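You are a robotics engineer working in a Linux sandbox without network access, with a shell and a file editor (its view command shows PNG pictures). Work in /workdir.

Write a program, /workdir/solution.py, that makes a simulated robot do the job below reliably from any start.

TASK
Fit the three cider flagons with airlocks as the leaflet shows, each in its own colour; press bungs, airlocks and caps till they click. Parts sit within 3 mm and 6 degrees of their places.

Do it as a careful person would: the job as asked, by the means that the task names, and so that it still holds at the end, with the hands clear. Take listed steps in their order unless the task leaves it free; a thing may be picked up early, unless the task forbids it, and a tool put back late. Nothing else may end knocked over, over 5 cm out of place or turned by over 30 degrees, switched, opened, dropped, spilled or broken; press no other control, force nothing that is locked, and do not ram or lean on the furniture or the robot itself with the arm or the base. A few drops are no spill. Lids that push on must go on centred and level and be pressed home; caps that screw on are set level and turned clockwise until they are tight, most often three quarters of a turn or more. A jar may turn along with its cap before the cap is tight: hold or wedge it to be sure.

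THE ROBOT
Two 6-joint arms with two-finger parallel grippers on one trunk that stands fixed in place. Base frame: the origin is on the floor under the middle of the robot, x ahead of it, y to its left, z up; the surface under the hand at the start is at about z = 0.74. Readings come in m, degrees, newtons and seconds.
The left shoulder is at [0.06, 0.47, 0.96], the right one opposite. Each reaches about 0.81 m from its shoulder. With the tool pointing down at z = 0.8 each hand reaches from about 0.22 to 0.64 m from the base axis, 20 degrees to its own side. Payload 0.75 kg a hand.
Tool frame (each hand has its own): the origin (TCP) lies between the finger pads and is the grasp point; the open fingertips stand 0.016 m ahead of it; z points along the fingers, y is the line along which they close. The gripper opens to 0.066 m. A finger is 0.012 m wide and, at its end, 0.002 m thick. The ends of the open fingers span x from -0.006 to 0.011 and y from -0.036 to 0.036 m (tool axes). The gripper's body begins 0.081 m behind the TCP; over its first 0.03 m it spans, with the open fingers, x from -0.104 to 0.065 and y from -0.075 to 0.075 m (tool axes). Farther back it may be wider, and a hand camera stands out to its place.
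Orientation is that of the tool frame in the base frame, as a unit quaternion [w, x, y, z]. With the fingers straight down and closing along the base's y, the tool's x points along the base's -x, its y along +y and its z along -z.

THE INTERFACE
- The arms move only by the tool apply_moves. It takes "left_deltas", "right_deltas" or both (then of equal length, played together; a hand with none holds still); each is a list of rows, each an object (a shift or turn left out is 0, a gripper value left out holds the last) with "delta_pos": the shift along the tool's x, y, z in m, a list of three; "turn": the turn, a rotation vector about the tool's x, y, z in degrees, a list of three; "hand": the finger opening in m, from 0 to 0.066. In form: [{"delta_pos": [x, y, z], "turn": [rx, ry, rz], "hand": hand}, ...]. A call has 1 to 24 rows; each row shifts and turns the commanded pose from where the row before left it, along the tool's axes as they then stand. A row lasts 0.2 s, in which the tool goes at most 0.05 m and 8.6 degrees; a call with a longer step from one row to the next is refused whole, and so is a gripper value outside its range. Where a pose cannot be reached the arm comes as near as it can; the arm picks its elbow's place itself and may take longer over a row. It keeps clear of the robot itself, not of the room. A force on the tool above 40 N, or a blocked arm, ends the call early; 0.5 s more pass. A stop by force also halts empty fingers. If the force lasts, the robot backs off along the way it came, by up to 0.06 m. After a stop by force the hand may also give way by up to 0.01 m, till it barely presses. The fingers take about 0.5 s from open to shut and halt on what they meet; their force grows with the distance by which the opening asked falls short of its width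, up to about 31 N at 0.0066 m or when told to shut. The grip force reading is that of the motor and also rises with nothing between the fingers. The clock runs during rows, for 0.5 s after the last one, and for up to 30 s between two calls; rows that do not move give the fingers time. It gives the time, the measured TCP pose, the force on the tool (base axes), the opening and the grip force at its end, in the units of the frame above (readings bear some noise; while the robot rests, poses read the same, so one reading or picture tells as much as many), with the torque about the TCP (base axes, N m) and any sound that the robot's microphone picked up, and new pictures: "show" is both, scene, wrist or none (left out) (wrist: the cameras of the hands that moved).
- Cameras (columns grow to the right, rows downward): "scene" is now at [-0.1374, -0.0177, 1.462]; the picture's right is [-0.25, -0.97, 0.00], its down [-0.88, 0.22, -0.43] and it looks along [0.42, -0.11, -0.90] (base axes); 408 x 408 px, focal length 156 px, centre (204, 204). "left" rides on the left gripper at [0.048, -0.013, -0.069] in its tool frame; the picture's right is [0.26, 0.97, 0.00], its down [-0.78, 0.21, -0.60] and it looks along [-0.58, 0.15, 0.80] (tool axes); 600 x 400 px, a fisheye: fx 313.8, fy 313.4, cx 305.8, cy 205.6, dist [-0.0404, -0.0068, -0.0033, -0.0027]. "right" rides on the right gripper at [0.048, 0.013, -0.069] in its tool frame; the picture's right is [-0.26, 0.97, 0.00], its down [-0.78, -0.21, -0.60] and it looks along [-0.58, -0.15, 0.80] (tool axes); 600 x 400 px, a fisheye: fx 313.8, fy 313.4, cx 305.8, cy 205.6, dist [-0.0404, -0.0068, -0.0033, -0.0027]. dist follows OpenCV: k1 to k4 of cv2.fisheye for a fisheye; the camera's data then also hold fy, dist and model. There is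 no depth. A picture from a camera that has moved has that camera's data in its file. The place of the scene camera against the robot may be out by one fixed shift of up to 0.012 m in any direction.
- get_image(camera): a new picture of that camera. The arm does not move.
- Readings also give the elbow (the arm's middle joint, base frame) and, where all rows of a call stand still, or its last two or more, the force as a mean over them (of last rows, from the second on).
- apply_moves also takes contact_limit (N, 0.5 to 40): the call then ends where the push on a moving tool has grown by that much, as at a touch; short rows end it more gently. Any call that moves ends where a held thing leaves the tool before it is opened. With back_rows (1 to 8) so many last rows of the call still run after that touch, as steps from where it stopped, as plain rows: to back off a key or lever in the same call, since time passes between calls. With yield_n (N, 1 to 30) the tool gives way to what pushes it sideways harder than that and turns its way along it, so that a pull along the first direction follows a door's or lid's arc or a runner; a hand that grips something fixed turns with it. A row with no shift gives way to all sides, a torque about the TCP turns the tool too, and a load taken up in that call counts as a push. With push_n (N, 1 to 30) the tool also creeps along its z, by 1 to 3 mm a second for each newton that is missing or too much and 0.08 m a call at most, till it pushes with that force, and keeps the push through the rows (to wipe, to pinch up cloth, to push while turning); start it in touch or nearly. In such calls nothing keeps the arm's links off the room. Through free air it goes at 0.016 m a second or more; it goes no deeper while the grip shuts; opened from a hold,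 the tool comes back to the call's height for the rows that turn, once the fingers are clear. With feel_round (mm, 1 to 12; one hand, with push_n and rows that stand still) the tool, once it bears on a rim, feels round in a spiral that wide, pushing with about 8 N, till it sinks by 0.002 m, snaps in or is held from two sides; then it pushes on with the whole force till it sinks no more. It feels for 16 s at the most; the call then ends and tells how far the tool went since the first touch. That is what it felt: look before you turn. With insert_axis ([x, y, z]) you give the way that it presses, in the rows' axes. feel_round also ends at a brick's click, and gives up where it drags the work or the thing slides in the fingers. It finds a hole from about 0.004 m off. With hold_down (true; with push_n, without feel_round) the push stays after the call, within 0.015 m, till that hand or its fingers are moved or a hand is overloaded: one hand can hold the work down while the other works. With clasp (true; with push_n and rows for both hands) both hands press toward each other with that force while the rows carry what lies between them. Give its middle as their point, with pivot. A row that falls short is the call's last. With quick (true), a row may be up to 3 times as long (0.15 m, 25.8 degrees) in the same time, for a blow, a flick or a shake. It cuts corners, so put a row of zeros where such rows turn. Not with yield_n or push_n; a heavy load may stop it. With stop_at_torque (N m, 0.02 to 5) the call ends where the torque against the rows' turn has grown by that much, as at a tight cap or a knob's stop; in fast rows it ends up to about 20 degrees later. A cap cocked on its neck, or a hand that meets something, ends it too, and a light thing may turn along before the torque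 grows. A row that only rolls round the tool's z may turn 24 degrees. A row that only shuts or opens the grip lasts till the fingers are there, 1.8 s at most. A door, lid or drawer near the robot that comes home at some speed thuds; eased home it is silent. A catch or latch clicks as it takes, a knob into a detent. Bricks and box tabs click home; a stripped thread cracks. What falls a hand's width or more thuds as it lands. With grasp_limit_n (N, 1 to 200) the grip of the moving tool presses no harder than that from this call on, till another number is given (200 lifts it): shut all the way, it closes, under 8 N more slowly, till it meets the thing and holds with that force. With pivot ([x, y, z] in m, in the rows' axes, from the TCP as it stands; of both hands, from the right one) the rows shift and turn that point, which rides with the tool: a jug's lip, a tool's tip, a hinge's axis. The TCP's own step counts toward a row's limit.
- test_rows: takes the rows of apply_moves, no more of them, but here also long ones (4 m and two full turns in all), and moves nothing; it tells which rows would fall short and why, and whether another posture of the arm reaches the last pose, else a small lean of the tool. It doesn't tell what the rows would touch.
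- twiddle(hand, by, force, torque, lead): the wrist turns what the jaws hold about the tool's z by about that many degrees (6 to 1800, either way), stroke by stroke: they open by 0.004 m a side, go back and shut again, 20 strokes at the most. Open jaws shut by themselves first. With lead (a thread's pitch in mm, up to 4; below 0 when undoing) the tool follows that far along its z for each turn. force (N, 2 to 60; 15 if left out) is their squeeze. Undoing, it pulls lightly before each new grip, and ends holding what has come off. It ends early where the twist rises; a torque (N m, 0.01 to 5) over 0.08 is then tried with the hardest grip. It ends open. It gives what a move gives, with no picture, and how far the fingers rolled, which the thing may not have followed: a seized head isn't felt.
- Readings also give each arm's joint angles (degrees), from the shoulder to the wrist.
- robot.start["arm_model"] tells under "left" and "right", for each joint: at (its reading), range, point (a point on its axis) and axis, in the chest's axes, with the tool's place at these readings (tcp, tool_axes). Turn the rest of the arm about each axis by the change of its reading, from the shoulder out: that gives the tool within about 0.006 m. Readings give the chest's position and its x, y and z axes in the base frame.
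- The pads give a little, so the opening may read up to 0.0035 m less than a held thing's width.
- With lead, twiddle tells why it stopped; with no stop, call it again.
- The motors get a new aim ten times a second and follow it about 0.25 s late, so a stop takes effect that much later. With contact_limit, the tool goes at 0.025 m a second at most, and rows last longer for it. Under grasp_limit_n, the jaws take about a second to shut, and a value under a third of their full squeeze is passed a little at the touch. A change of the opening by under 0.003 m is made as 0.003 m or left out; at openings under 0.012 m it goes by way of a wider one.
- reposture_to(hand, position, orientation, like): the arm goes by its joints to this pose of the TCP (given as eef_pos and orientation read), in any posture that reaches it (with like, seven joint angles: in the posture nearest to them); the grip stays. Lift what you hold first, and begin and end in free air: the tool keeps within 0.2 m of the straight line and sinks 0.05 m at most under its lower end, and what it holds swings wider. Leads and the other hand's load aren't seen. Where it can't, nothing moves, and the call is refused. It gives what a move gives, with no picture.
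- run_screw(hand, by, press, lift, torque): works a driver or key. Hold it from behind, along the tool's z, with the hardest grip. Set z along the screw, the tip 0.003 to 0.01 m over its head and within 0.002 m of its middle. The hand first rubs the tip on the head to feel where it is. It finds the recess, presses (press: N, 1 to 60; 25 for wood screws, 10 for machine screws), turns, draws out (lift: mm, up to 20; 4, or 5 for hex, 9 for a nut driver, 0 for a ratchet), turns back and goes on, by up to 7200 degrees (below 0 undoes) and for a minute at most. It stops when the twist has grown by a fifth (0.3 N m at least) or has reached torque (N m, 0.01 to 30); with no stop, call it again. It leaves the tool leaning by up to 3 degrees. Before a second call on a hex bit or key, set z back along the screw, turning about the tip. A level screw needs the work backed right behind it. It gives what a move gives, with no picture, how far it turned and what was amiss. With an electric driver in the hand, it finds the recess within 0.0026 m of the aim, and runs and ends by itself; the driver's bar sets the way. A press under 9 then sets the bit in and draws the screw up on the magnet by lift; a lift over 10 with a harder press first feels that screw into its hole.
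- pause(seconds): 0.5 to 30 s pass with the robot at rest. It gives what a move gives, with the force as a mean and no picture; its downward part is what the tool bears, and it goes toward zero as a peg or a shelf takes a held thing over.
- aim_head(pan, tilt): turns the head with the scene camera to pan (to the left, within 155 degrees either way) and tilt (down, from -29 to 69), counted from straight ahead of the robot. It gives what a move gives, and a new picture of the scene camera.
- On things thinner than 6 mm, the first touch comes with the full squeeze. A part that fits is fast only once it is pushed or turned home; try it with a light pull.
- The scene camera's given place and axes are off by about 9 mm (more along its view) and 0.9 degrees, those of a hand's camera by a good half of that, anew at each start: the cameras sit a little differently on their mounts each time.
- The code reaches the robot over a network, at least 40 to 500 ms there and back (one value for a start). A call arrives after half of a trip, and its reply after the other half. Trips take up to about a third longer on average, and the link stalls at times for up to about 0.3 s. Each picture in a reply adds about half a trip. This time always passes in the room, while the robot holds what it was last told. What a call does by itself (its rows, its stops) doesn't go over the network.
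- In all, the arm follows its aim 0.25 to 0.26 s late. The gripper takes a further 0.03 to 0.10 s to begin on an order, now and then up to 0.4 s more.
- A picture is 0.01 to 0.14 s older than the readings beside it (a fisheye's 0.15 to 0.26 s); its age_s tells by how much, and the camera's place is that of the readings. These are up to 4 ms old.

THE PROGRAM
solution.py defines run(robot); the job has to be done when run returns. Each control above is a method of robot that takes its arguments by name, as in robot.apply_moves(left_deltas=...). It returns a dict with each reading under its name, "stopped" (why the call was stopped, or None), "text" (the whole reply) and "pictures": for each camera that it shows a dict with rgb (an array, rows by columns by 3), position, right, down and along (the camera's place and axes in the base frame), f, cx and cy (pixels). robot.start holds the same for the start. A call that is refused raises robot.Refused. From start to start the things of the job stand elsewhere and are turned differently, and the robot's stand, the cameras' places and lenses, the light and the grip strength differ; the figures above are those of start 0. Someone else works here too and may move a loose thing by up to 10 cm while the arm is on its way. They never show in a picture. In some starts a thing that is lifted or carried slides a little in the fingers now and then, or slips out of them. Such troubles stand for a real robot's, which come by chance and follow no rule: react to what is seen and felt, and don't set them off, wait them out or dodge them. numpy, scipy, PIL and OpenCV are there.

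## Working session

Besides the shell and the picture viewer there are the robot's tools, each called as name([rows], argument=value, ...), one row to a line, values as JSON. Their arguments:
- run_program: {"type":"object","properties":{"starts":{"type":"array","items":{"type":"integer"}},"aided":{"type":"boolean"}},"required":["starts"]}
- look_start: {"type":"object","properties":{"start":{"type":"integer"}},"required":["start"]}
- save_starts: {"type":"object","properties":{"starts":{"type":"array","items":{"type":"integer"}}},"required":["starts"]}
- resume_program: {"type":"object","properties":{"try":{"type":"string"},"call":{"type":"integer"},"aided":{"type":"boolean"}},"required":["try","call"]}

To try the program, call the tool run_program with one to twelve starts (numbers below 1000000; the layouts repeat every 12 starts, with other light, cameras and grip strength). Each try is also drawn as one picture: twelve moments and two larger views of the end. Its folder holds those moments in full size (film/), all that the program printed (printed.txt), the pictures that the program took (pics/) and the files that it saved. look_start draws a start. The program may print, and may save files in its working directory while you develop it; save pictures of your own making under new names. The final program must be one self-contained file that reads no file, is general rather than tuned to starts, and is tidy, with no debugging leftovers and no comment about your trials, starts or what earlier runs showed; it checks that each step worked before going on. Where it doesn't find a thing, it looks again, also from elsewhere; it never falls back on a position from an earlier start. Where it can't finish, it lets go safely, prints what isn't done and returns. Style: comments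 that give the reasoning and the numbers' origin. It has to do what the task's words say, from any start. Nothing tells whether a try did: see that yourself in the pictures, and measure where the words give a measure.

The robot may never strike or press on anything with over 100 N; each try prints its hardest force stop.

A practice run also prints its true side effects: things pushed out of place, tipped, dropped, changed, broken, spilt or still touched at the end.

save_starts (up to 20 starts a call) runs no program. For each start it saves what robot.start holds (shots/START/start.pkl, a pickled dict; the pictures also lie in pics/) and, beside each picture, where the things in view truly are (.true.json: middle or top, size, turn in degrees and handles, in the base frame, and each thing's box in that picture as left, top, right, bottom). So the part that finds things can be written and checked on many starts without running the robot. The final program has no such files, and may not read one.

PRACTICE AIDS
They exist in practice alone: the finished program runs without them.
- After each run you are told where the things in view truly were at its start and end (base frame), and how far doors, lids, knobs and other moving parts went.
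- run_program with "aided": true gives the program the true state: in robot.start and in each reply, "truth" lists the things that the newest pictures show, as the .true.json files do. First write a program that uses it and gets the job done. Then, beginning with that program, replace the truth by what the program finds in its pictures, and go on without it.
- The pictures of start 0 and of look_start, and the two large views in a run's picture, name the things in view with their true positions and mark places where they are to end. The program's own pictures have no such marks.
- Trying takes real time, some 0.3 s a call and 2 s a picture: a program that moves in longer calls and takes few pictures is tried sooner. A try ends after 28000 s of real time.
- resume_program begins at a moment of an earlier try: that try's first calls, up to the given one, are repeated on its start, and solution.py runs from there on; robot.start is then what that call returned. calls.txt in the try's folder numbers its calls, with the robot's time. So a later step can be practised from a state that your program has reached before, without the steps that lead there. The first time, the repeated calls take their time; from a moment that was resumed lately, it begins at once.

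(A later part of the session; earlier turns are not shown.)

```bash
cd /workdir; cat src/60_job.py
```

```text
# ---------------------------------------------------------------- the job
# Postures from which a hand camera sees the table: turn toward the middle, distance from the
# shoulder, height, lean and twist of the hand. The first is also where an idle arm waits.
OUTLOOKS = ((-30, 0.32, 1.12, -10, 0), (15, 0.33, 1.12, -10, 0), (55, 0.36, 1.12, -10, -20), (45, 0.5, 1.08, 10, 0),
            (28, 0.5, 1.08, 0, 80), (15, 0.5, 1.08, 10, 0), (0, 0.46, 1.08, 0, -80), (-15, 0.5, 1.08, 10, 0))
HARD = 8.0      # a grip that costs more than this has under 5 mm of room
# The quality of a fit that is surely right, and of one that will do: glare and dull edges cost a
# right fit up to a third of its outline, while one on the wrong rims seldom keeps more than half.
# A part on its flagon stands among others of its colour, and keeps less.
SURE, FAIR, FAINT = 0.68, 0.55, 0.45


class Impasse(Exception):
    """The job can't go on."""


def outlook(arm, turn, radius, z, lean, twist):
    return arm.solve(np.r_[arm.shoulder[:2], z] + radius * heading(arm.side * turn), attitude(arm.side * (turn + twist), lean))


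def swing_to(a, b):
    """The shortest rotation that takes direction a to direction b."""
    return turn_by(unit(np.cross(a, b)) * np.radians(angle(a, b)))


class Job:
    def __init__(self, robot):
        self.link = Link(robot)
        self.arms = [Arm(self.link, name) for name in ('right', 'left')]
        self.world, self.grid = World(self.arms), Grid(0.004)
        self.arm = None                 # the arm that is out
        self.part = self.hold = None    # what it holds, and how
        self.stance = None              # where it has left free air
        self.aimed = None               # the stance that it has last set out for
        self.at_start = None            # the world as it was first seen
        self.setbacks = 0               # how many there have been since a step last came off

    # ---- moving
    def travel(self, arm, goal):
        self.back_out()
        if self.arm not in (None, arm):
            self.travel(self.arm, outlook(self.arm, *OUTLOOKS[0]))
        self.arm = arm
        for last in (False, True):
            arm.sync()
            balls = hand_balls(arm.read('width'), self.part and self.part.kind, self.hold)
            path = route(arm, arm.q.clip(LOW, HIGH), goal, balls, self.world.blocks(self.part))
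            if path is None:
                raise Setback('there is no free way')
            arm.follow(path)
            there = norm(arm.pose()[0] - arm.pose(goal)[0]) < 0.015 and np.abs(arm.q - goal).max() < 8
            if there and (last or not arm.adrift):
                return
            arm.adrift = True
        raise Setback('the arm did not get there')

    def arrive(self, stance, width=None):
        """Go to the outer end of a stance's way."""
        self.aimed = stance
        self.travel(stance.arm, stance.arm.solve(stance.tcp + stance.way[-1], stance.R))
        if width is not None:
            stance.arm.grip(width)
        self.stance = stance

    def back_out(self):
        """Leave by the way that the hand came."""
        stance, self.stance = self.stance, None
        if stance:
            places = stance.tcp + stance.way
            places = places[norm(places - stance.arm.pose()[0]).argmin() + 1:]
            path = stance.arm.solve(places, stance.R)
            path = path[np.isfinite(path).all(1)].clip(LOW, HIGH)
            if len(path):
                stance.arm.follow(path, 0.02)

    def move_stance(self, old, new, turn):
        """Keep the stance as it stood to a thing that is at new, not at old, and turned."""
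        s = self.stance
        self.stance = s._replace(tcp=new + turn @ (s.tcp - old), R=turn @ s.R, way=s.way @ turn.T)
        return self.stance

    def let_go(self, width):
        """Fingers that can't open are caught in something, and would drag it along."""
        arm, self.part, self.hold = self.arm, None, None
        for _ in range(3):
            if arm.grip(width) > width - 3 * MM:
                break
            arm.grip(0, 20)
            arm.go(arm.pose()[0] + 4 * MM * UP, arm.pose()[1], TOUCH)

    # ---- looking
    def survey(self):
        """Calibrate cameras and arms on what is on the table, then find all of it."""
        world, views = self.world, []
        for arm in sorted(self.arms, key=lambda a: abs(a.pose()[0][1])):
            arm.sync()
            arm.follow([outlook(arm, *OUTLOOKS[0])])
        for arm in self.arms:
            own = []
            for i, posture in enumerate(OUTLOOKS):
                arm.follow([outlook(arm, *posture)])
                own.append(arm.look())
                if i == 1:
                    arm.grip(0.03)
                    own.append(arm.look())
                    arm.grip(0.066)
            arm.follow([outlook(arm, *OUTLOOKS[0])])
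            locate_camera(arm, own)
            views += own
        bearings = Bearings(self.arms)
        for view in views:
            for s in scan(view, dict.fromkeys(COLOURS, ('ring', 'bung', 'cap')), lambda p: 0.12 < p[0] < 0.9, slack=15):
                if s.score > 0.6:
                    bearings.add(view, s[:2], s.pos, TABLE + underside(s.kind, UP))
        if bearings.seen:
            bearings.solve((30, 15, 8, 4, 2, 2), 1)
        for view in views:
            view.place()
        if not self.place_row(views):
            raise Impasse('the flagons are not to be seen')
        self.at_start = copy.copy(world)
        world.colours = read_stripes(views, [world.mouth(k) for k in range(3)])
        cells = self.grid.xy.reshape(-1, 2).T
        middle, yaw, score = find_stand(views, self.grid, beside(world.carrier(), *cells).reshape(self.grid.xy.shape[:2]) < 0.016)
        world.fixtures += [Block(middle, yaw, 0.03, 0.095, 0, TABLE + 0.026)] * (score > 0.5)
        bare, (foot, yaw, score) = find_table(views, self.grid)
        # The leaflet is a tent 0.42 m wide, 0.193 m deep and 0.265 m high.
        world.fixtures += [Block(foot + 0.0965 * heading(yaw)[:2], yaw, 0.0965, 0.21, 0, TABLE + 0.265, 0.0965 / 0.265)] * (score > 0.3)
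        self.take_stock(views, False)
        covered = np.minimum.reduce([beside(b, *cells) for b in world.blocks()[len(TRUNK):]]).reshape(bare.shape) < 0.025
        top = cv2.morphologyEx(np.uint8((bare > 0.6) | covered), cv2.MORPH_CLOSE, np.ones((5, 5)))
        top = cv2.distanceTransform(top, cv2.DIST_L2, 3) * self.grid.cell
        world.bare = lambda xy: top[self.grid.index(xy)] > 0.05
        self.search()

    def place_row(self, views):
        guess = copy.copy(self.world)
        middle, yaw, score = find_necks(views, self.grid, all(p.flagon is not None for p in guess.parts if p.kind == 'ring'))
        guess.set_row(middle, yaw)
        found = max((measure(v, guess.body(), doubt(4, [0.5, 0.5, 2])) for v in views), key=lambda f: f.count)
        good = score > 0.27 and found.quality > FAIR and found.count > 150
        if good:
            self.world.set_row(found.pos, bearing(found.R[:, 0]))
        return good

    def look_around(self, points):
        """Pictures of these points from all sides, then of the whole table."""
        postures = [p for point in points for p in self.world.vantages(point)]
        for arm, q in postures + [(arm, outlook(arm, *o)) for arm in self.arms for o in OUTLOOKS]:
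            with contextlib.suppress(Setback):
                self.travel(arm, q)
                if self.part is None and arm.read('width') < 0.06:
                    arm.grip(0.066)
                yield arm.look()

    def find_row(self):
        views = []
        for view in self.look_around([self.world.row]):
            views.append(view)
            if len(views) > 1 and self.place_row(views):
                return
        raise Impasse('the flagons are not to be seen')

    def take_stock(self, views, any_rest):
        """Place the parts that are missing, by what these pictures show that is not accounted for."""
        world, wanted = self.world, {}
        for part in world.parts:
            if part.flagon is None:
                wanted.setdefault(part.colour, set()).add(part.kind)
        solid = world.fixtures + [world.carrier()]

        def where(pos):
            return 0.12 < pos[0] < 0.9 and min(beside(b, *pos[:2, None])[0] for b in solid) > -0.005
        found = [s for v in views for s in scan(v, {c: sorted(k) for c, k in wanted.items()}, where, [world.body()], any_rest, 3)]
        for s, *_ in clusters(found):
            lost = [p for p in world.parts if (p.kind, p.colour) == s[:2] and p.pos is None]
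            if lost and all(beside(p.block(), *s.pos[:2, None])[0] > 0.008 for p in world.loose()):
                lost[0].put(s.pos, s.axis)

    def search(self):
        """Look for missing parts: first where they were last, then everywhere."""
        def lost():
            return [p for p in self.world.parts if p.pos is None]
        if lost():
            for view in self.look_around([p.last for p in lost() if p.last is not None]):
                self.take_stock([view], True)
                if not lost():
                    return
            raise Impasse('not to be found: ' + ', '.join(p.name for p in lost()))

    def see_loose(self, view, part):
        """A part near where it was last seen, as it lies to this camera."""
        others = [self.world.body(but=part)] + [p.body() for p in self.world.loose(part) if norm(p.pos - part.pos) < 0.08]
        body, lying = part.body(), abs(part.axis[2]) < 0.95
        found = measure(view, body, doubt([4, 4, 3], [1, 1, 6 if lying else 1]), others)
        if found.quality < SURE:
            near = scan(view, {part.colour: [part.kind]}, lambda p: norm(p - part.pos) < 0.13, others[:1], True, 3)
            starts = [(s.pos, frame_of(s.axis)) for s in near if all(norm(s.pos - p.pos) > 0.02 for p in self.world.loose(part))]
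            found = finest([found] + [measure(view, (body[0], *start), doubt(4, 4), others) for start in starts + [found[:2]]])
        if found.quality < FAIR:
            part.lose()
            raise Setback('the %s is not where it was' % part.name)
        return found

    def see_row(self, view, k, but=None, known=None, others=()):
        """Flagon k as it stands to this camera; known is what a picture from close by has given."""
        pieces, pos, R = self.world.body(k, but)
        fits = [measure(view, (pieces, known.pos, known.R), known.spread + doubt(1.0, 0.3), others)] if known else []
        if not known or fits[0].quality < SURE:
            fits.append(measure(view, (pieces, pos, R), doubt([4, 4, 3], [0.5, 0.5, 1]), others))
        found = finest(fits)
        # With under 150 points of outline in the picture, a fit may be out by some 5 mm.
        if found.quality > SURE and found.count > 150:
            self.world.set_row(found.pos, bearing(found.R[:, 0]), k)
        elif found.quality < FAIR and known:
            return known
        elif found.quality < FAIR:
            self.find_row()
            raise Setback('the flagons were not where they had been')
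        return found

    def holding(self):
        """The pads give some 2 mm, and a bung 4 mm more."""
        return abs(self.arm.read('width') - self.hold.span + 2 * MM) < 0.15 * self.hold.span + 2 * MM

    def see_held(self, view, others=()):
        """Measure the hold: between the pads a part can slide, and turn about the closing line."""
        part, hold, tool = self.part, self.hold, view.tool
        if not self.holding():
            raise Setback('the %s is not in the fingers' % part.name)
        squash = min((view.width + 1.7 * MM) / hold.span, 1) if part.kind == 'bung' else 1
        squash = tool @ np.diag([1, squash, 1]) @ tool.T
        pieces, R = pieces_of(part.kind, part.colour), tool @ hold.R.T
        pos, pad = view.tcp - R @ hold.tcp, view.tcp + tool @ [PAD, 0, TIP - 6 * MM]
        found = measure(view, (pieces, pos, squash @ R), doubt([2, 0.8, 2], [1.5, 4, 1.5], tool), others)
        for degrees in sorted(range(-72, 73, 12), key=abs):
            if found.quality < SURE:
                turn = turn_by(np.radians(degrees) * tool[:, 1])
                body = pieces, pad + turn @ (pos - pad), squash @ turn @ R
                found = finest([found, measure(view, body, doubt([5, 1, 5], [3, 6, 3], tool), others)])
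        # Where the light spoils every picture, a poorer fit has to do.
        if found.quality < max(FAIR - 0.04 * self.setbacks, 0.35):
            raise Setback('the %s is not to be made out in the fingers' % part.name)
        R = turn_by(turn_of(np.linalg.solve(squash, found.R)))
        self.hold = Hold(R.T @ (view.tcp - found.pos), R.T @ tool, hold.span)
        return pieces, found.pos, found.R

    # ---- handling
    def take(self, part, stance):
        arm, old = stance.arm, (part.pos, part.axis)
        self.arrive(stance, opening(stance.hold.span))
        for i in (len(stance.way) - 1, 2):
            if i == 2:
                arm.go(stance.tcp + stance.way[:1:-1], stance.R)
            view = arm.look()
            if i == 2 or view.shows(part.pos, 15):
                found = self.see_loose(view, part)
                axis = found.R[:, 2]
                part.put(found.pos, axis)
                if norm(found.pos - old[0]) > 0.012 or angle(axis, old[1]) > 15:
                    raise Setback('the %s has been moved' % part.name)
                stance, old = self.move_stance(old[0], found.pos, swing_to(old[1], part.axis)), (found.pos, part.axis)
        arm.settle(stance.tcp + stance.way[1], stance.R, 1.2 * MM)
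        arm.settle(stance.tcp, stance.R, 1.2 * MM)
        # 20 N hold the soft parts without squashing them; the long airlock needs the full grip.
        arm.grip(0, 200 if part.kind == 'airlock' else 20)
        (tcp, tool), R = arm.pose(), frame_of(part.axis)
        centred = old[0] + tool[:, 1] * (tool[:, 1] @ (tcp - old[0]))
        self.part, self.hold = part, Hold(R.T @ (tcp - centred), R.T @ tool, stance.hold.span)
        if not self.holding():
            self.let_go(opening(stance.hold.span))
            raise Setback('the grip on the %s failed' % part.name)
        self.back_out()
        self.see_held(arm.look())

    def put_down(self, site=None):
        """Set the held part on the table: at the given site, or else wherever it can go. Fingers
        that have come to reach past a part's lower end have to let go of it a little higher."""
        world, part, arm = self.world, self.part, self.arm
        sites = [Site([arm], part.kind, [self.hold], site.pos, site.axis, world.blocks(part))] if site else []
        for lift in (0, 3 * MM, 7 * MM, 14 * MM):
            if not any(s.best() for s in sites):
                sites = world.rest_sites(part, [self.hold], [arm], arm.pose()[0], lift=lift)
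        sites = [s for s in sites if s.best()]
        if not sites:
            raise Impasse('there is no place to put the %s down' % part.name)
< truncated lines 289-345 >
....5 * MM
                arm.settle(*above(height), 0.7 * MM)
            while height > size.release:
                height = max(height - (3.5 * MM if height > size.meets - 11 * MM else 1), size.release)
                stuck = arm.go(*above(height), TOUCH)[2] > give
                if stuck and (part.kind == 'cap' or arm.go(*above(height, circle), TOUCH)[2] > give):
                    break
            row, off, height = self.line_up(k, row)
            if height < (size.meets + size.release) / 2 and off < 4 * MM:
                break
            if height > size.meets - 1.5 * MM or off > 4 * MM:
                arm.go(arm.pose()[0] + (size.meets + 3 * MM - height) * UP, arm.pose()[1], TOUCH)
                height = size.meets
        else:
            raise Setback('the %s did not go in' % part.name)
        # A bell has more play than it may end off its place, and lands up to 1 mm from where it is let go.
        if part.kind == 'bell' and (off > 0.8 * MM or height < size.release - 3 * MM):
            hover(size.release, 0.8 * MM, row)
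        if part.kind in ('bung', 'airlock'):
            arm.ease()
        part.flagon, part.pos, part.axis, part.presses = k, self.world.seat(k, part.kind), UP, 0
        self.stance = self.stance._replace(tcp=arm.pose()[0], R=arm.pose()[1])
        self.let_go(opening(self.hold.span))
        self.back_out()
        return True

    def see_fitted(self, view, part):
        """A part on its flagon, and how far it is from home (in the row's axes) and from upright."""
        pieces = pieces_of(part.kind, part.colour)
        row = self.see_row(view, part.flagon, part, others=[(pieces, self.world.seat(part.flagon, part.kind), np.eye(3))])
        home = row.pos + KINDS[part.kind].seat * row.R[:, 2]
        others = [(self.world.body(part.flagon, part)[0], row.pos, row.R)]
        found = measure(view, (pieces, home, row.R), doubt(1.5, 2), others)
        if found.quality < SURE:
            wide = measure(view, (pieces, home + KINDS[part.kind].meets / 3 * UP, row.R), doubt([4, 4, 8], 12), others)
            found = wide if wide.quality > found.quality + 0.1 else found
        return found, row.R.T @ (found.pos - home), angle(found.R[:, 2], row.R[:, 2])

    def check_fitted(self, part, aside, high, tilt):
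        """A part that two pictures show beyond these limits (mm, mm, degrees) counts as loose again."""
        wrong, home = [], self.world.seat(part.flagon, part.kind)
        views = itertools.chain([self.arm.look()], itertools.islice(self.look_around([home]), 4))
        for view in (v for v in views if v.inside(v.project(home - 0.03 * UP))):
            found, off, lean = self.see_fitted(view, part)
            if found.quality > FAINT:
                if norm(off[:2]) < aside * MM and off[2] < high * MM and lean < tilt:
                    return found, off[2]
                wrong.append(found)
                if len(wrong) == 2:
                    break
        if not wrong:
            part.lose()
            raise Setback('the %s is not on its flagon' % part.name)
        found = finest(wrong)
        part.flagon, part.pos, part.axis = None, found.pos, found.R[:, 2]
        raise Setback('the %s sits wrongly' % part.name)

    def owed(self, k):
        """Whether a joint of this flagon's tower has yet to click."""
        return self.link.snaps[k] - self.link.pops[k] < sum(p.flagon == k and p.kind in PRESS for p in self.world.parts)

    def bear_down(self, k, step, travel):
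        """Push down by steps till flagon k owes no click. Bungs click at a reading of about 21 N,
        airlocks at 18 and caps at 12; the robot stops at 40."""
        arm = self.arm
        easy, floor, self.link.flagon = arm.aim, arm.pose()[0][2] - travel, k
        for _ in range(int(56 / step)):
            if self.owed(k) and arm.force[2] < 28 and norm(arm.force) < 34 and arm.pose()[0][2] > floor:
                arm.push(-step * UP)
        arm.play(arm.rows([easy], 0.01))

    def press(self, part):
        """Press on a part's top with the fingertips."""
        k, stance = part.flagon, self.world.press_site(part).best()
        if stance is None:
            raise Impasse('the %s is out of reach for pressing' % part.name)
        arm, top = stance.arm, PRESS[part.kind][0]
        planned = self.world.seat(k, part.kind) + top * UP
        self.arrive(stance, stance.hold.span)
        # A first press straightens what has only begun to go on; what is still askew after it has jammed.
        found, high = self.check_fitted(part, *((3, 4, 7) if part.presses else (5, 9, 15)))
        if self.stance is None:
            self.arrive(stance, stance.hold.span)
            found, (*_, high), _ = self.see_fitted(arm.look(), part)
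        if found.quality < FAINT:
            raise Setback('the %s is not to be made out from there' % part.name)
        stance = self.move_stance(planned, found.pos + top * found.R[:, 2], np.eye(3))
        arm.go(stance.tcp + stance.way[:0:-1], stance.R)
        arm.settle(stance.tcp + 4 * MM * UP, stance.R, 1.2 * MM)
        self.link.flagon = k
        arm.sink(stance.tcp[2] - np.clip(high, 0, 6 * MM) - MM)
        part.presses += 1
        # Some 3 N sideways on top of the tower lever the bung out of its click, and the fingers
        # drag the more the harder they push. So a cap gets no more than it needs.
        self.bear_down(k, 2.0 if part.kind == 'cap' else 3.5, 10 * MM)
        self.back_out()

    def press_by_sides(self, part):
        """A joint clicks only under a push on its own part, so one that is covered is pushed in a grip."""
        stance = self.world.side_site(part).best()
        if stance:
            arm, planned = stance.arm, self.world.seat(part.flagon, part.kind)
            self.arrive(stance, opening(stance.hold.span))
            found = self.see_fitted(arm.look(), part)[0]
            stance = self.move_stance(planned, found.pos if found.quality > FAINT else planned, np.eye(3))
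            arm.go(stance.tcp + stance.way[:0:-1], stance.R)
            arm.settle(stance.tcp, stance.R)
            arm.grip(0)
            self.bear_down(part.flagon, 3.5, 6 * MM)
            arm.ease()
            self.let_go(opening(stance.hold.span))
            self.back_out()

    def swing(self, end, pull, stance):
        """Slide one end of the carrier by its board, which is low enough not to tip it."""
        world, arm, planned = self.world, stance.arm, copy.copy(self.world)
        self.arrive(stance, opening(stance.hold.span))
        self.see_row(arm.look(), 1 + end, known=Fit(world.mouth(1 + end), world.axes, doubt([4, 4, 3], [0.5, 0.5, 1]), 0.0, 0))
        stance, before = self.move_stance(planned.row, world.row, world.axes @ planned.axes.T), copy.copy(world)
        arm.go(stance.tcp + stance.way[:0:-1], stance.R)
        arm.settle(stance.tcp, stance.R, 2 * MM)
        start, sign, done, force, lift = arm.pose()[0], np.sign(pull), 0.0, 6.0, 2.0
        try:
            if abs(arm.grip(0) - BOARD) > 4 * MM:
                raise Setback('the grip on the carrier failed')
            # It takes about 13 N, and the pads hold little more. A hand that merely trails its aim also
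            # bears down and adds to that, so the force is fed forward, with as much lift as keeps it level.
            for _ in range(30):
                there = before.swung(end, done + sign * 7 * MM)
                turn, way = there.axes @ before.axes.T, -sign * there.axes[:, 0]
                miss = arm.go(there.row + turn @ (start - before.row), turn @ stance.R, force * way + lift * UP) / MM
                more = np.clip(force - 0.5 * miss @ way, 0, 24) - force
                force, lift = force + more, np.clip(lift + 0.4 * more - 0.8 * miss[2], -5, 11)
                done = (start - arm.pose()[0]) @ before.axes[:, 0]
                if sign * done > abs(pull) - 4 * MM:
                    break
        finally:
            there = before.swung(end, done)
            world.row, world.axes = there.row, there.axes
            self.stance = self.move_stance(before.row, there.row, there.axes @ before.axes.T)._replace(tcp=arm.pose()[0])
            arm.ease()
            self.let_go(opening(stance.hold.span))
            self.find_row()

    # ---- the order of things
    def persist(self, what, act, tries=8):
        """Repeat act till it says that it is done."""
        for _ in range(tries):
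            try:
                if act():
                    self.setbacks = 0
                    for arm in self.arms:
                        arm.shunned.clear()
                    return
            except Setback as why:
                print('%s: %s' % (what, why))
                self.setbacks += 1
                self.recover()
        raise Impasse(what + ' failed')

    def recover(self):
        arm, part, aimed = self.arm, self.part, self.aimed
        if aimed:
            aimed.arm.shunned.append(aimed.arm.solve(aimed.tcp, aimed.R))
        with contextlib.suppress(Setback):
            if part and not self.holding():
                part.pos = np.r_[arm.pose()[0][:2], TABLE]
                part.lose()
                self.let_go(0.04 if self.stance else 0.066)
            self.back_out()

    def flagon_for(self, part):
        if part.colour in COLOURS:
            return self.world.colours.index(part.colour)
        taken = [p.flagon for p in self.world.parts if p.kind == part.kind]
        return next(k for k in (1, 0, 2) if k not in taken)

    def stage(self, part):
        """Move a part, before its turn, to where it will be easy to take."""
        def act():
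            leg = None
            if self.part is None:
                self.search()
                leg = self.world.plan(part, self.flagon_for(part), True)
                if leg is None:
                    return True
                self.take(part, leg.take)
            self.put_down(leg and leg.site)
            return True
        self.persist('moving the ' + part.name, act)

    def slide_to(self, goal):
        """Push the carrier till both ends are within 15 mm of where they are in that world."""
        def act():
            world = self.world
            pulls = {end: (world.row - goal.row + end * END * (world.axes - goal.axes)[:, 1]) @ goal.axes[:, 0] for end in (-1, 1)}
            # Two swings also walk the carrier some 20 mm along its row, toward the end that moves last.
            astray = (world.row - goal.row) @ goal.axes[:, 1]
            ends = sorted((end for end in pulls if abs(pulls[end]) > 0.015), key=lambda end: -end * astray)
            for end in ends:
                stance = world.handle(end, pulls[end])
                if stance:
                    return self.swing(end, pulls[end], stance)
            return not ends
        self.persist('sliding the carrier', act)

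    def make_room(self, stuck):
        """Fetch parts that the hand can't get at, with the carrier slid forward for the while."""
        world = self.world
        for _ in range(3):
            swings, clear = world.swings_for(stuck)
            goals = list(itertools.accumulate(swings, lambda w, swing: w.swung(*swing), initial=copy.copy(world)))
            world.kept += [w.carrier()._replace(radius=0.01) for w in goals]
            for part in clear:
                self.stage(part)
            for goal in goals[1:]:
                self.slide_to(goal)
            for part in sorted(stuck, key=world.trouble):
                self.stage(part)
            stuck = [p for p in stuck if world.trouble(p) > HARD]
            if not stuck:
                break
            for part in [p for p in world.loose() if p not in stuck and norm(p.pos - stuck[0].pos) < 0.1]:
                self.stage(part)
        self.slide_to(self.at_start)
        world.kept = []

    def prepare(self, kind):
        """Before the towers grow by this step, fetch what they would put out of reach."""
        world = self.world
        costs = {p: (world.trouble(p), world.trouble(p, kind)) for p in world.loose()}
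        stuck = [p for p, (now, _) in costs.items() if now > HARD]
        if stuck:
            self.make_room(stuck)
        for part, (now, later) in costs.items():
            if part not in stuck and later > now + 4:
                self.stage(part)

    def mount(self, part):
        world, tried = self.world, 0

        def act():
            nonlocal tried
            if part.flagon is None:
                k, leg = self.flagon_for(part), None
                if self.part is None:
                    self.search()
                    leg, tried = world.plan(part, k), 0
                    if leg is None:
                        return self.make_room([part])
                    self.take(part, leg.take)
                    if not leg.site.rise:
                        return self.put_down(leg.site)
                tried += 1
                if tried > 4 or not self.insert(k):
                    return self.put_down()
            if part.kind not in PRESS:
                self.check_fitted(part, 2.4 if part.kind == 'bell' else 3.5, 5, 8)
            elif self.owed(part.flagon) and part.presses < 4:
                self.press(part)
                for under in world.parts[:world.parts.index(part)]:
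                    if under.flagon == part.flagon and under.kind in PRESS and self.link.pops[part.flagon] and self.owed(part.flagon):
                        self.press_by_sides(under)
                if self.owed(part.flagon):
                    raise Setback('no click yet')
            return True
        self.persist('fitting the ' + part.name, act, 16)

    def work(self):
        self.survey()
        for kind in STEPS:
            self.prepare(kind)
            # The middle flagon comes first, while neither neighbour has grown.
            for k in (1, 0, 2):
                self.search()
                fitting = [p for p in self.world.loose() if p.kind == kind and self.flagon_for(p) == k]
                self.mount(min(fitting, key=lambda p: norm(p.pos - self.world.mouth(k))))

    def leave(self):
        """End with empty hands, clear of everything."""
        with contextlib.suppress(Setback, Impasse):
            self.recover()
            if self.part:
                self.put_down()
        with contextlib.suppress(Setback, Impasse):
            if self.at_start and self.part is None:
                self.slide_to(self.at_start)
        with contextlib.suppress(Setback):
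            if self.arm:
                self.travel(self.arm, outlook(self.arm, *OUTLOOKS[0]))


def run(robot):
    job = Job(robot)
    try:
        job.work()
    except (Impasse, Setback, robot.Refused) as why:
        print('stopped:', why)
    job.leave()
    undone = [p.name for p in job.world.parts if p.flagon is None]
    undone += ['a click on the %s flagon' % job.world.colours[k] for k in range(3) if job.owed(k)]
    print('not done: ' + ', '.join(undone) if undone else 'all three airlocks are fitted')
```

```bash
cd /workdir; awk '$1>=160 && $1<=200' runs/044_start82/log.txt | cut -c1-190; echo; awk '$1>=160 && $1<=200' runs/044_start88/log.txt | cut -c1-190
```

```text
160        go1 z 911.0 miss [ 0.3  0.8 -1.7] F [ 13.5 -21.7   0.5] 
161        go1 z 911.0 miss [-0.5  0.1 -0.1] F [ 1.5 -0.4 -3.6] 
162      v38 see_held purple ring q 0.96 n 200 moved [-0.  0.  0.] 0.1° est-true [1.5 2.1 6.2] ttilt 1
162      v38 see_row brown flagon q 0.61 n 115 moved [ 0.9 -0.6  4.4] 1.0° est-true [ 1.9  1.7 10.9] ttilt 0
162      v38 see_row brown flagon q 0.63 n 122 moved [ 2.6 -1.4 10.9] 0.9° est-true [ 3.7  0.9 10.9] ttilt 0
162    line_up off 3.3 in -1.4
163        go1 z 915.3 miss [ 0.9  0.1 -0.6] F [-14.   19.1  -2.3] 
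164      v39 see_held purple ring q 0.95 n 198 moved [-0.  0.  0.] 0.1° est-true [1.4 2.7 6.3] ttilt 0
164      v39 see_row brown flagon q 0.71 n 109 moved [-0.5 -0.2 -0.3] 0.5° est-true [ 3.2  0.7 10.5] ttilt 0
164    line_up off 1.3 in -4.8
165        go1 z 911.5 miss [ 0.3  0.9 -2.2] F [ 12.7 -17.9  -1.1] 
166        go1 z 911.5 miss [ 0.2  0.6 -0.7] F [ 14.9 -21.3  -0.9] 
167        go1 z 911.5 miss [-0.  -0.5  0.5] F [-4.1  6.1  0.3] 
168        go1 z 908.0 miss [0.1 0.2 0.4] F [ 1.6 -3.2  0.2] 
169        go1 z 904.5 miss [ 0.4 -0.3 -0.1] F [-3.6  5.9  3.8] 
170        go1 z 901.0 miss [ 0.3 -0.2  2.9] F [ 2.1 -1.7  5.7] 
171        go8 z 901.0 miss [ 0.5 -0.5  1.1] F [ 15.1 -20.3   0.2] 
172        go1 z 897.5 miss [-0.2  0.  -0.8] F [-8.1 12.6  1.7] 
173        go1 z 886.0 miss [ 0.6 -1.   6.7] F [ 2.3 -3.4  8.2] 
174        go8 z 886.0 miss [ 1.  -1.3  6.1] F [ 13.8 -20.3  -0.3] 
175      v40 see_held purple ring q 0.25 n 46 moved [-2.5  3.1 -3.7] 3.2° est-true [1.6 2.4 1.1] ttilt 18
175      v40 see_held purple ring q 0.58 n 98 moved [-2.1  2.6  3.5] 15.8° est-true [2.  1.9 8.3] ttilt 18
175      v40 see_held purple ring q 0.30 n 55 moved [-2.8  3.5  1. ] 8.8° est-true [1.5 2.4 6.1] ttilt 18
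175      v40 see_held purple ring q 0.64 n 105 moved [-1.6  2.3  2.2] 7.4° est-true [2.2 1.9 6.6] ttilt 18
175      v40 see_held purple ring q 0.13 n 25 moved [-3.9  3.5 -6.9] 5.6° est-true [ 0.6  2.2 -1.3] ttilt 18
175      v40 see_held purple ring q 0.66 n 109 moved [-1.2  1.8  2.3] 4.6° est-true [2.2 1.9 6.6] ttilt 18
175      v40 see_held purple ring q 0.13 n 24 moved [-7.   8.5 -6.2] 7.8° est-true [-2.3  7.  -0.1] ttilt 18
175      v40 see_held purple ring q 0.69 n 88 moved [-1.3  1.9  1.1] 13.0° est-true [1.8 2.5 5.3] ttilt 18
175      v40 see_held purple ring q 0.15 n 23 moved [-0.9  2.  -8.8] 10.5° est-true [ 3.9  0.3 -2.1] ttilt 18
175      v40 see_held purple ring q 0.70 n 89 moved [-1.   1.5  1.1] 24.8° est-true [1.7 2.5 5.4] ttilt 18
175      v40 see_held purple ring q 0.18 n 23 moved [ -2.6   2.4 -10.4] 0.4° est-true [ 2.1  0.8 -3. ] ttilt 18
175      v40 see_held purple ring q 0.16 n 15 moved [-0.9  1.2  2. ] 10.4° est-true [1.5 2.7 6.6] ttilt 18
175      v40 see_held purple ring q 0.12 n 17 moved [-4.6  7.4 -9.1] 3.7° est-true [ 0.1  5.9 -1.2] ttilt 18
175      v40 see_held purple ring q 0.14 n 16 moved [-0.3 -0.1  1.7] 4.6° est-true [1.8 1.8 6.5] ttilt 18
175      v40 see_row brown flagon q 0.51 n 141 moved [-0.5  2.2 -0.7] 0.4° est-true [2.6 2.9 9.8] ttilt 0
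175      v40 see_row brown flagon q 0.68 n 160 moved [0.6 0.2 6.5] 0.6° est-true [1.7 2.4 6.5] ttilt 0
175    line_up off 1.0 in 11.5
175 PRINT fitting the purple ring: the purple ring has turned in the fingers
176   !! None stopped in row 6 (left hand): the force on the tool passed its limit at 40 N (the readings 
176 insert 0 clock 338.8
176 arrive left lean 55 roll 1 cost 6.2 q [-66  60  44  54  52 -76] clock 338.8
179      v41 see_held purple ring q 0.94 n 180 moved [ 9.  -3.   0.3] 12.9° est-true [1.8 3.1 6.7] ttilt 13
179      v41 see_row brown flagon q 0.81 n 352 moved [-0.6  0.3  5.8] 0.3° est-true [1.1 2.8 5.8] ttilt 0
179    line_up off 9.6 in -30.0
179 PRINT fitting the purple ring: the purple ring has turned in the fingers
180 insert 0 clock 345.7
180 arrive left lean 42 roll 1 cost 2.7 q [-62  54  49  30  45 -46] clock 345.7
182      v42 see_held purple ring q 0.91 n 174 moved [-0.1  0.1 -0. ] 0.1° est-true [2.1 2.6 7. ] ttilt 0
182      v42 see_row brown flagon q 0.77 n 321 moved [ 0.7 -0.8  5.9] 0.3° est-true [1.7 2.  5.9] ttilt 0
182    line_up off 17.7 in -31.0
183        go4 z 917.0 miss [-1.1  1.3 -0.4] F [-9.6 17.9  0.1] 
184        go1 z 910.0 miss [-0.3 -0.2  1. ] F [ 0.3 -1.6  4.7] 
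185      v43 see_held purple ring q 0.92 n 176 moved [-0.  0.  0.] 0.0° est-true [1.2 2.  6.5] ttilt 0
185      v43 see_row brown flagon q 0.69 n 176 moved [-0.5  0.5  0.6] 0.4° est-true [1.3 2.5 6.6] ttilt 0
185    line_up off 0.5 in -4.9
186        go1 z 907.1 miss [ 0.2 -0.   0.9] F [ 11.3 -21.7  -1.2] 
187        go1 z 907.1 miss [ 0.9  0.1 -1.4] F [-9.6 18.9 -0.8] 
188        go1 z 907.1 miss [-1.2  0.2 -1.3] F [ 11.1 -21.9  -2.2] 
189        go1 z 907.1 miss [ 0.1 -1.   1.4] F [-4.8  9.3 -2.9] 
190        go1 z 907.1 miss [-0.1  0.7 -2.3] F [-9.8 19.3 -0.2] 
191        go1 z 903.6 miss [ 0.6 -0.7  2.4] F [ 10.5 -19.8  -1.3] 
192        go8 z 903.6 miss [ 0.1 -1.5  2.6] F [  6.8 -11.   -4. ] 
193      v44 see_held purple ring q 0.91 n 173 moved [ 0. -0. -0.] 0.0° est-true [1.9 2.7 6.6] ttilt 0
193      v44 see_row brown flagon q 0.66 n 172 moved [-0.1  0.2  0.4] 0.1° est-true [1.2 2.7 7. ] ttilt 0
193      v44 see_row brown flagon q 0.66 n 171 moved [-0.3  0.3  7. ] 0.5° est-true [0.9 2.8 7. ] ttilt 0
193    line_up off 2.1 in -0.6
194        go1 z 909.0 miss [-0.1 -0.4  0.4] F [ 0.2  0.  -6.4] 
195        go1 z 907.6 miss [ 0.2 -0.8  1.8] F [ 11.4 -21.7  -1.8] 
196        go1 z 907.6 miss [ 0.3 -0.6  2. ] F [  9.7 -19.8  -3. ] 
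197        go1 z 907.6 miss [-1.2 -0.1 -2.5] F [ 2.  -5.9 -0.9] 
198        go1 z 907.6 miss [-0.5 -0.4  0.5] F [-4.9  9.  -4. ] 
199        go1 z 907.6 miss [-0.7  0.7 -0.2] F [-6.6 11.1 -3.1] 
200        go1 z 904.1 miss [ 0.5 -0.2 -0.3] F [-4.7  7.2  3.2] 

162      v31 see_row brown flagon q 0.83 n 154 moved [ 0.4 -1.5  3.1] 0.2° est-true [ 4.7 -4.6  3.1] ttilt 0
163        go6 z 807.9 miss [ 0.3 -0.9  1.4] F [-3.7  9.3  4.1] 
164        go1 z 800.3 miss [ 0.3 -0.7  0.7] F [-3.2  7.7  4.1] 
165        grip 13.0 28.6
166        go1 z 800.9 miss [-6.5  2.8 -2.5] F [-11.7  -4.8  -3.3] load 6.3
167        go1 z 800.9 miss [-6.6  2.3 -2.5] F [-16.2   1.   -4.3] load 10.1
168        go1 z 800.9 miss [-1.1  3.4 -1.3] F [ -7.5  -7.  -10.7] load 14.2
169        go1 z 800.9 miss [-0.5  2.6 -0.3] F [ -8.6  -8.5 -10.8] load 15.0
170        go1 z 800.9 miss [-0.9  2.   0.3] F [ -7.3  -8.5 -12.4] load 15.1
171        go1 z 800.9 miss [2.5 2.  4.6] F [  0.9 -14.7 -15.2] load 15.1
172   !! None stopped in row 2 (left hand): the held thing left the tool; the commanded pose is now the  
174 find_row  clock 378.1
182 found row [470.6 -60.4 880. ] 11.031020788706524
182 PRINT sliding the carrier: stopped in row 2 (left hand): the held thing left the tool; the commanded pose is now the measured one
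182 swing 1 -67 row [470.6 -60.4 880. ] yaw 11.0 clock 399.2
182 arrive left lean -50 roll 7 cost 3.8 q [-66  39 101  76  51  39] clock 399.2
187      v34 see_row brown flagon q 0.76 n 398 moved [-2.   2.1  1.2] 0.1° est-true [ 1.6 -1.3  1.2] ttilt 0
188        go8 z 805.2 miss [ 1.3 -0.4 -0.2] F [-5.1  8.5  4.1] 
189        go1 z 797.1 miss [ 1.2  0.4 -1.2] F [-6.   8.3  4.5] 
190        grip 12.7 29.7
191        go1 z 795.9 miss [-6.4 -1.8 -0.7] F [-11.6  -6.9  -1.4] load 6.3
192        go1 z 795.9 miss [-0.9  0.5  0. ] F [-11.9   8.4  -5. ] load 10.1
193        go1 z 795.9 miss [-1.5  0.1 -0. ] F [-7.3 -6.4 -6.8] load 10.5
194        go1 z 795.9 miss [-1.1  0.2 -0.2] F [-6.6 -9.4 -6.3] load 11.3
195        go1 z 795.9 miss [-0.2  0.6 -0.1] F [-7.  -7.7 -8.4] load 11.9
196        go1 z 795.9 miss [-0.6 -0.1 -0.1] F [-6.9 -5.1 -6.8] load 12.1
197        go1 z 795.9 miss [ 1.8  1.4 -0.1] F [ -1.8  -7.8 -13.3] load 12.4
198        go1 z 795.9 miss [-1.3  0.5 -0. ] F [-8.1 -5.5 -6.4] load 11.4
199        go1 z 795.9 miss [-0.8  1.  -0.1] F [-6.  -7.1 -8.5] load 12.1
200        go1 z 795.9 miss [1.5 2.3 0.4] F [-9.3  8.4 -7.1] load 12.5
```

```bash
cd /workdir; sed -n 283,350p src/60_job.py
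```

```text
        for lift in (0, 3 * MM, 7 * MM, 14 * MM):
            if not any(s.best() for s in sites):
                sites = world.rest_sites(part, [self.hold], [arm], arm.pose()[0], lift=lift)
        sites = [s for s in sites if s.best()]
        if not sites:
            raise Impasse('there is no place to put the %s down' % part.name)
        site = min(sites, key=lambda s: s.best().cost + 3 * (part.kind != 'airlock' and s.axis[2] < 0.5))
        stance = site.best()
        self.arrive(stance)
        # The table's height is known to some 2 mm here; the arm is soft enough for that.
        arm.go(stance.tcp + stance.way[:0:-1], stance.R)
        arm.go(stance.tcp, stance.R, TOUCH)
        part.put(site.pos, site.axis)
        arm.ease()
        self.let_go(opening(self.hold.span))
        self.back_out()

    def line_up(self, k, row):
        """Look at the held part and at flagon k, and move the stance so that their axes are one. Gives
        the flagon, how far the part's lower end was off its axis, and its height above home."""
        part, stance, size = self.part, self.stance, KINDS[self.part.kind]
        view = self.arm.look()
        held = self.see_held(view, [self.world.body(k, part)])
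        row = self.see_row(view, k, part, row, [held])
        R = swing_to(stance.R @ self.hold.R[2], row.R[:, 2]) @ stance.R
        self.stance = stance._replace(tcp=row.pos + (size.seat + size.release) * row.R[:, 2] + R @ self.hold.R.T @ self.hold.tcp, R=R)
        end = row.R.T @ (held[1] - underside(part.kind, UP) * held[2][:, 2] - row.pos)
        return row, norm(end[:2]), end[2] + underside(part.kind, UP) - size.seat

    def insert(self, k):
        """Lower the held part onto flagon k and let go of it there. False if this hold won't do."""
        part, arm, size = self.part, self.arm, KINDS[self.part.kind]
        planned = self.world.seat_site(part, k, [self.hold], [arm]).best()
        if planned is None:
            return False
        self.arrive(planned)
        self.link.flagon = k

        def above(height, shifts=0):
            if angle(self.hold.R[2], planned.hold.R[2]) > 12:
                self.stance = self.stance._replace(R=arm.pose()[1])
                raise Setback('the %s has turned in the fingers' % part.name)
            return self.stance.tcp + (height - size.release) * UP + shifts, self.stance.R

        def hover(height, within, row):
            for _ in range(3):
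                arm.settle(*above(height), min(within, 1.2 * MM))
                row, off, now = self.line_up(k, row)
                if off < within and now > height - 3 * MM:
                    break
            return row, off, now

        row = self.line_up(k, None)[0]
        arm.go(*above(size.release, [w for w in planned.way[::-1] if w[2] >= size.meets - size.release + 0.011]))
        row, off, height = hover(size.meets + 5 * MM, 2.5 * MM, row)
        # Bungs and stems have under 0.5 mm of play, less than the arm's scatter, and lead-ins of 3 mm in
        # all. The joints' friction keeps the arm from giving way to a lead-in, but a small circle frees them.
        # A cap gets none: some 3 N sideways on top of the tower lever the bung out of its click.
        circle = np.r_[1.2 * MM * heading(np.arange(0, 361, 60)), [np.zeros(3)]]
        # The hand is taken to be stuck where it stays this far above its aim, as it may also do by chance.
        for give in np.arange(2, 8) * MM:
            if height > size.meets - 1.5 * MM:
                height = size.meets + 1.5 * MM
                arm.settle(*above(height), 0.7 * MM)
            while height > size.release:
                height = max(height - (3.5 * MM if height > size.meets - 11 * MM else 1), size.release)
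                stuck = arm.go(*above(height), TOUCH)[2] > give
                if stuck and (part.kind == 'cap' or arm.go(*above(height, circle), TOUCH)[2] > give):
```

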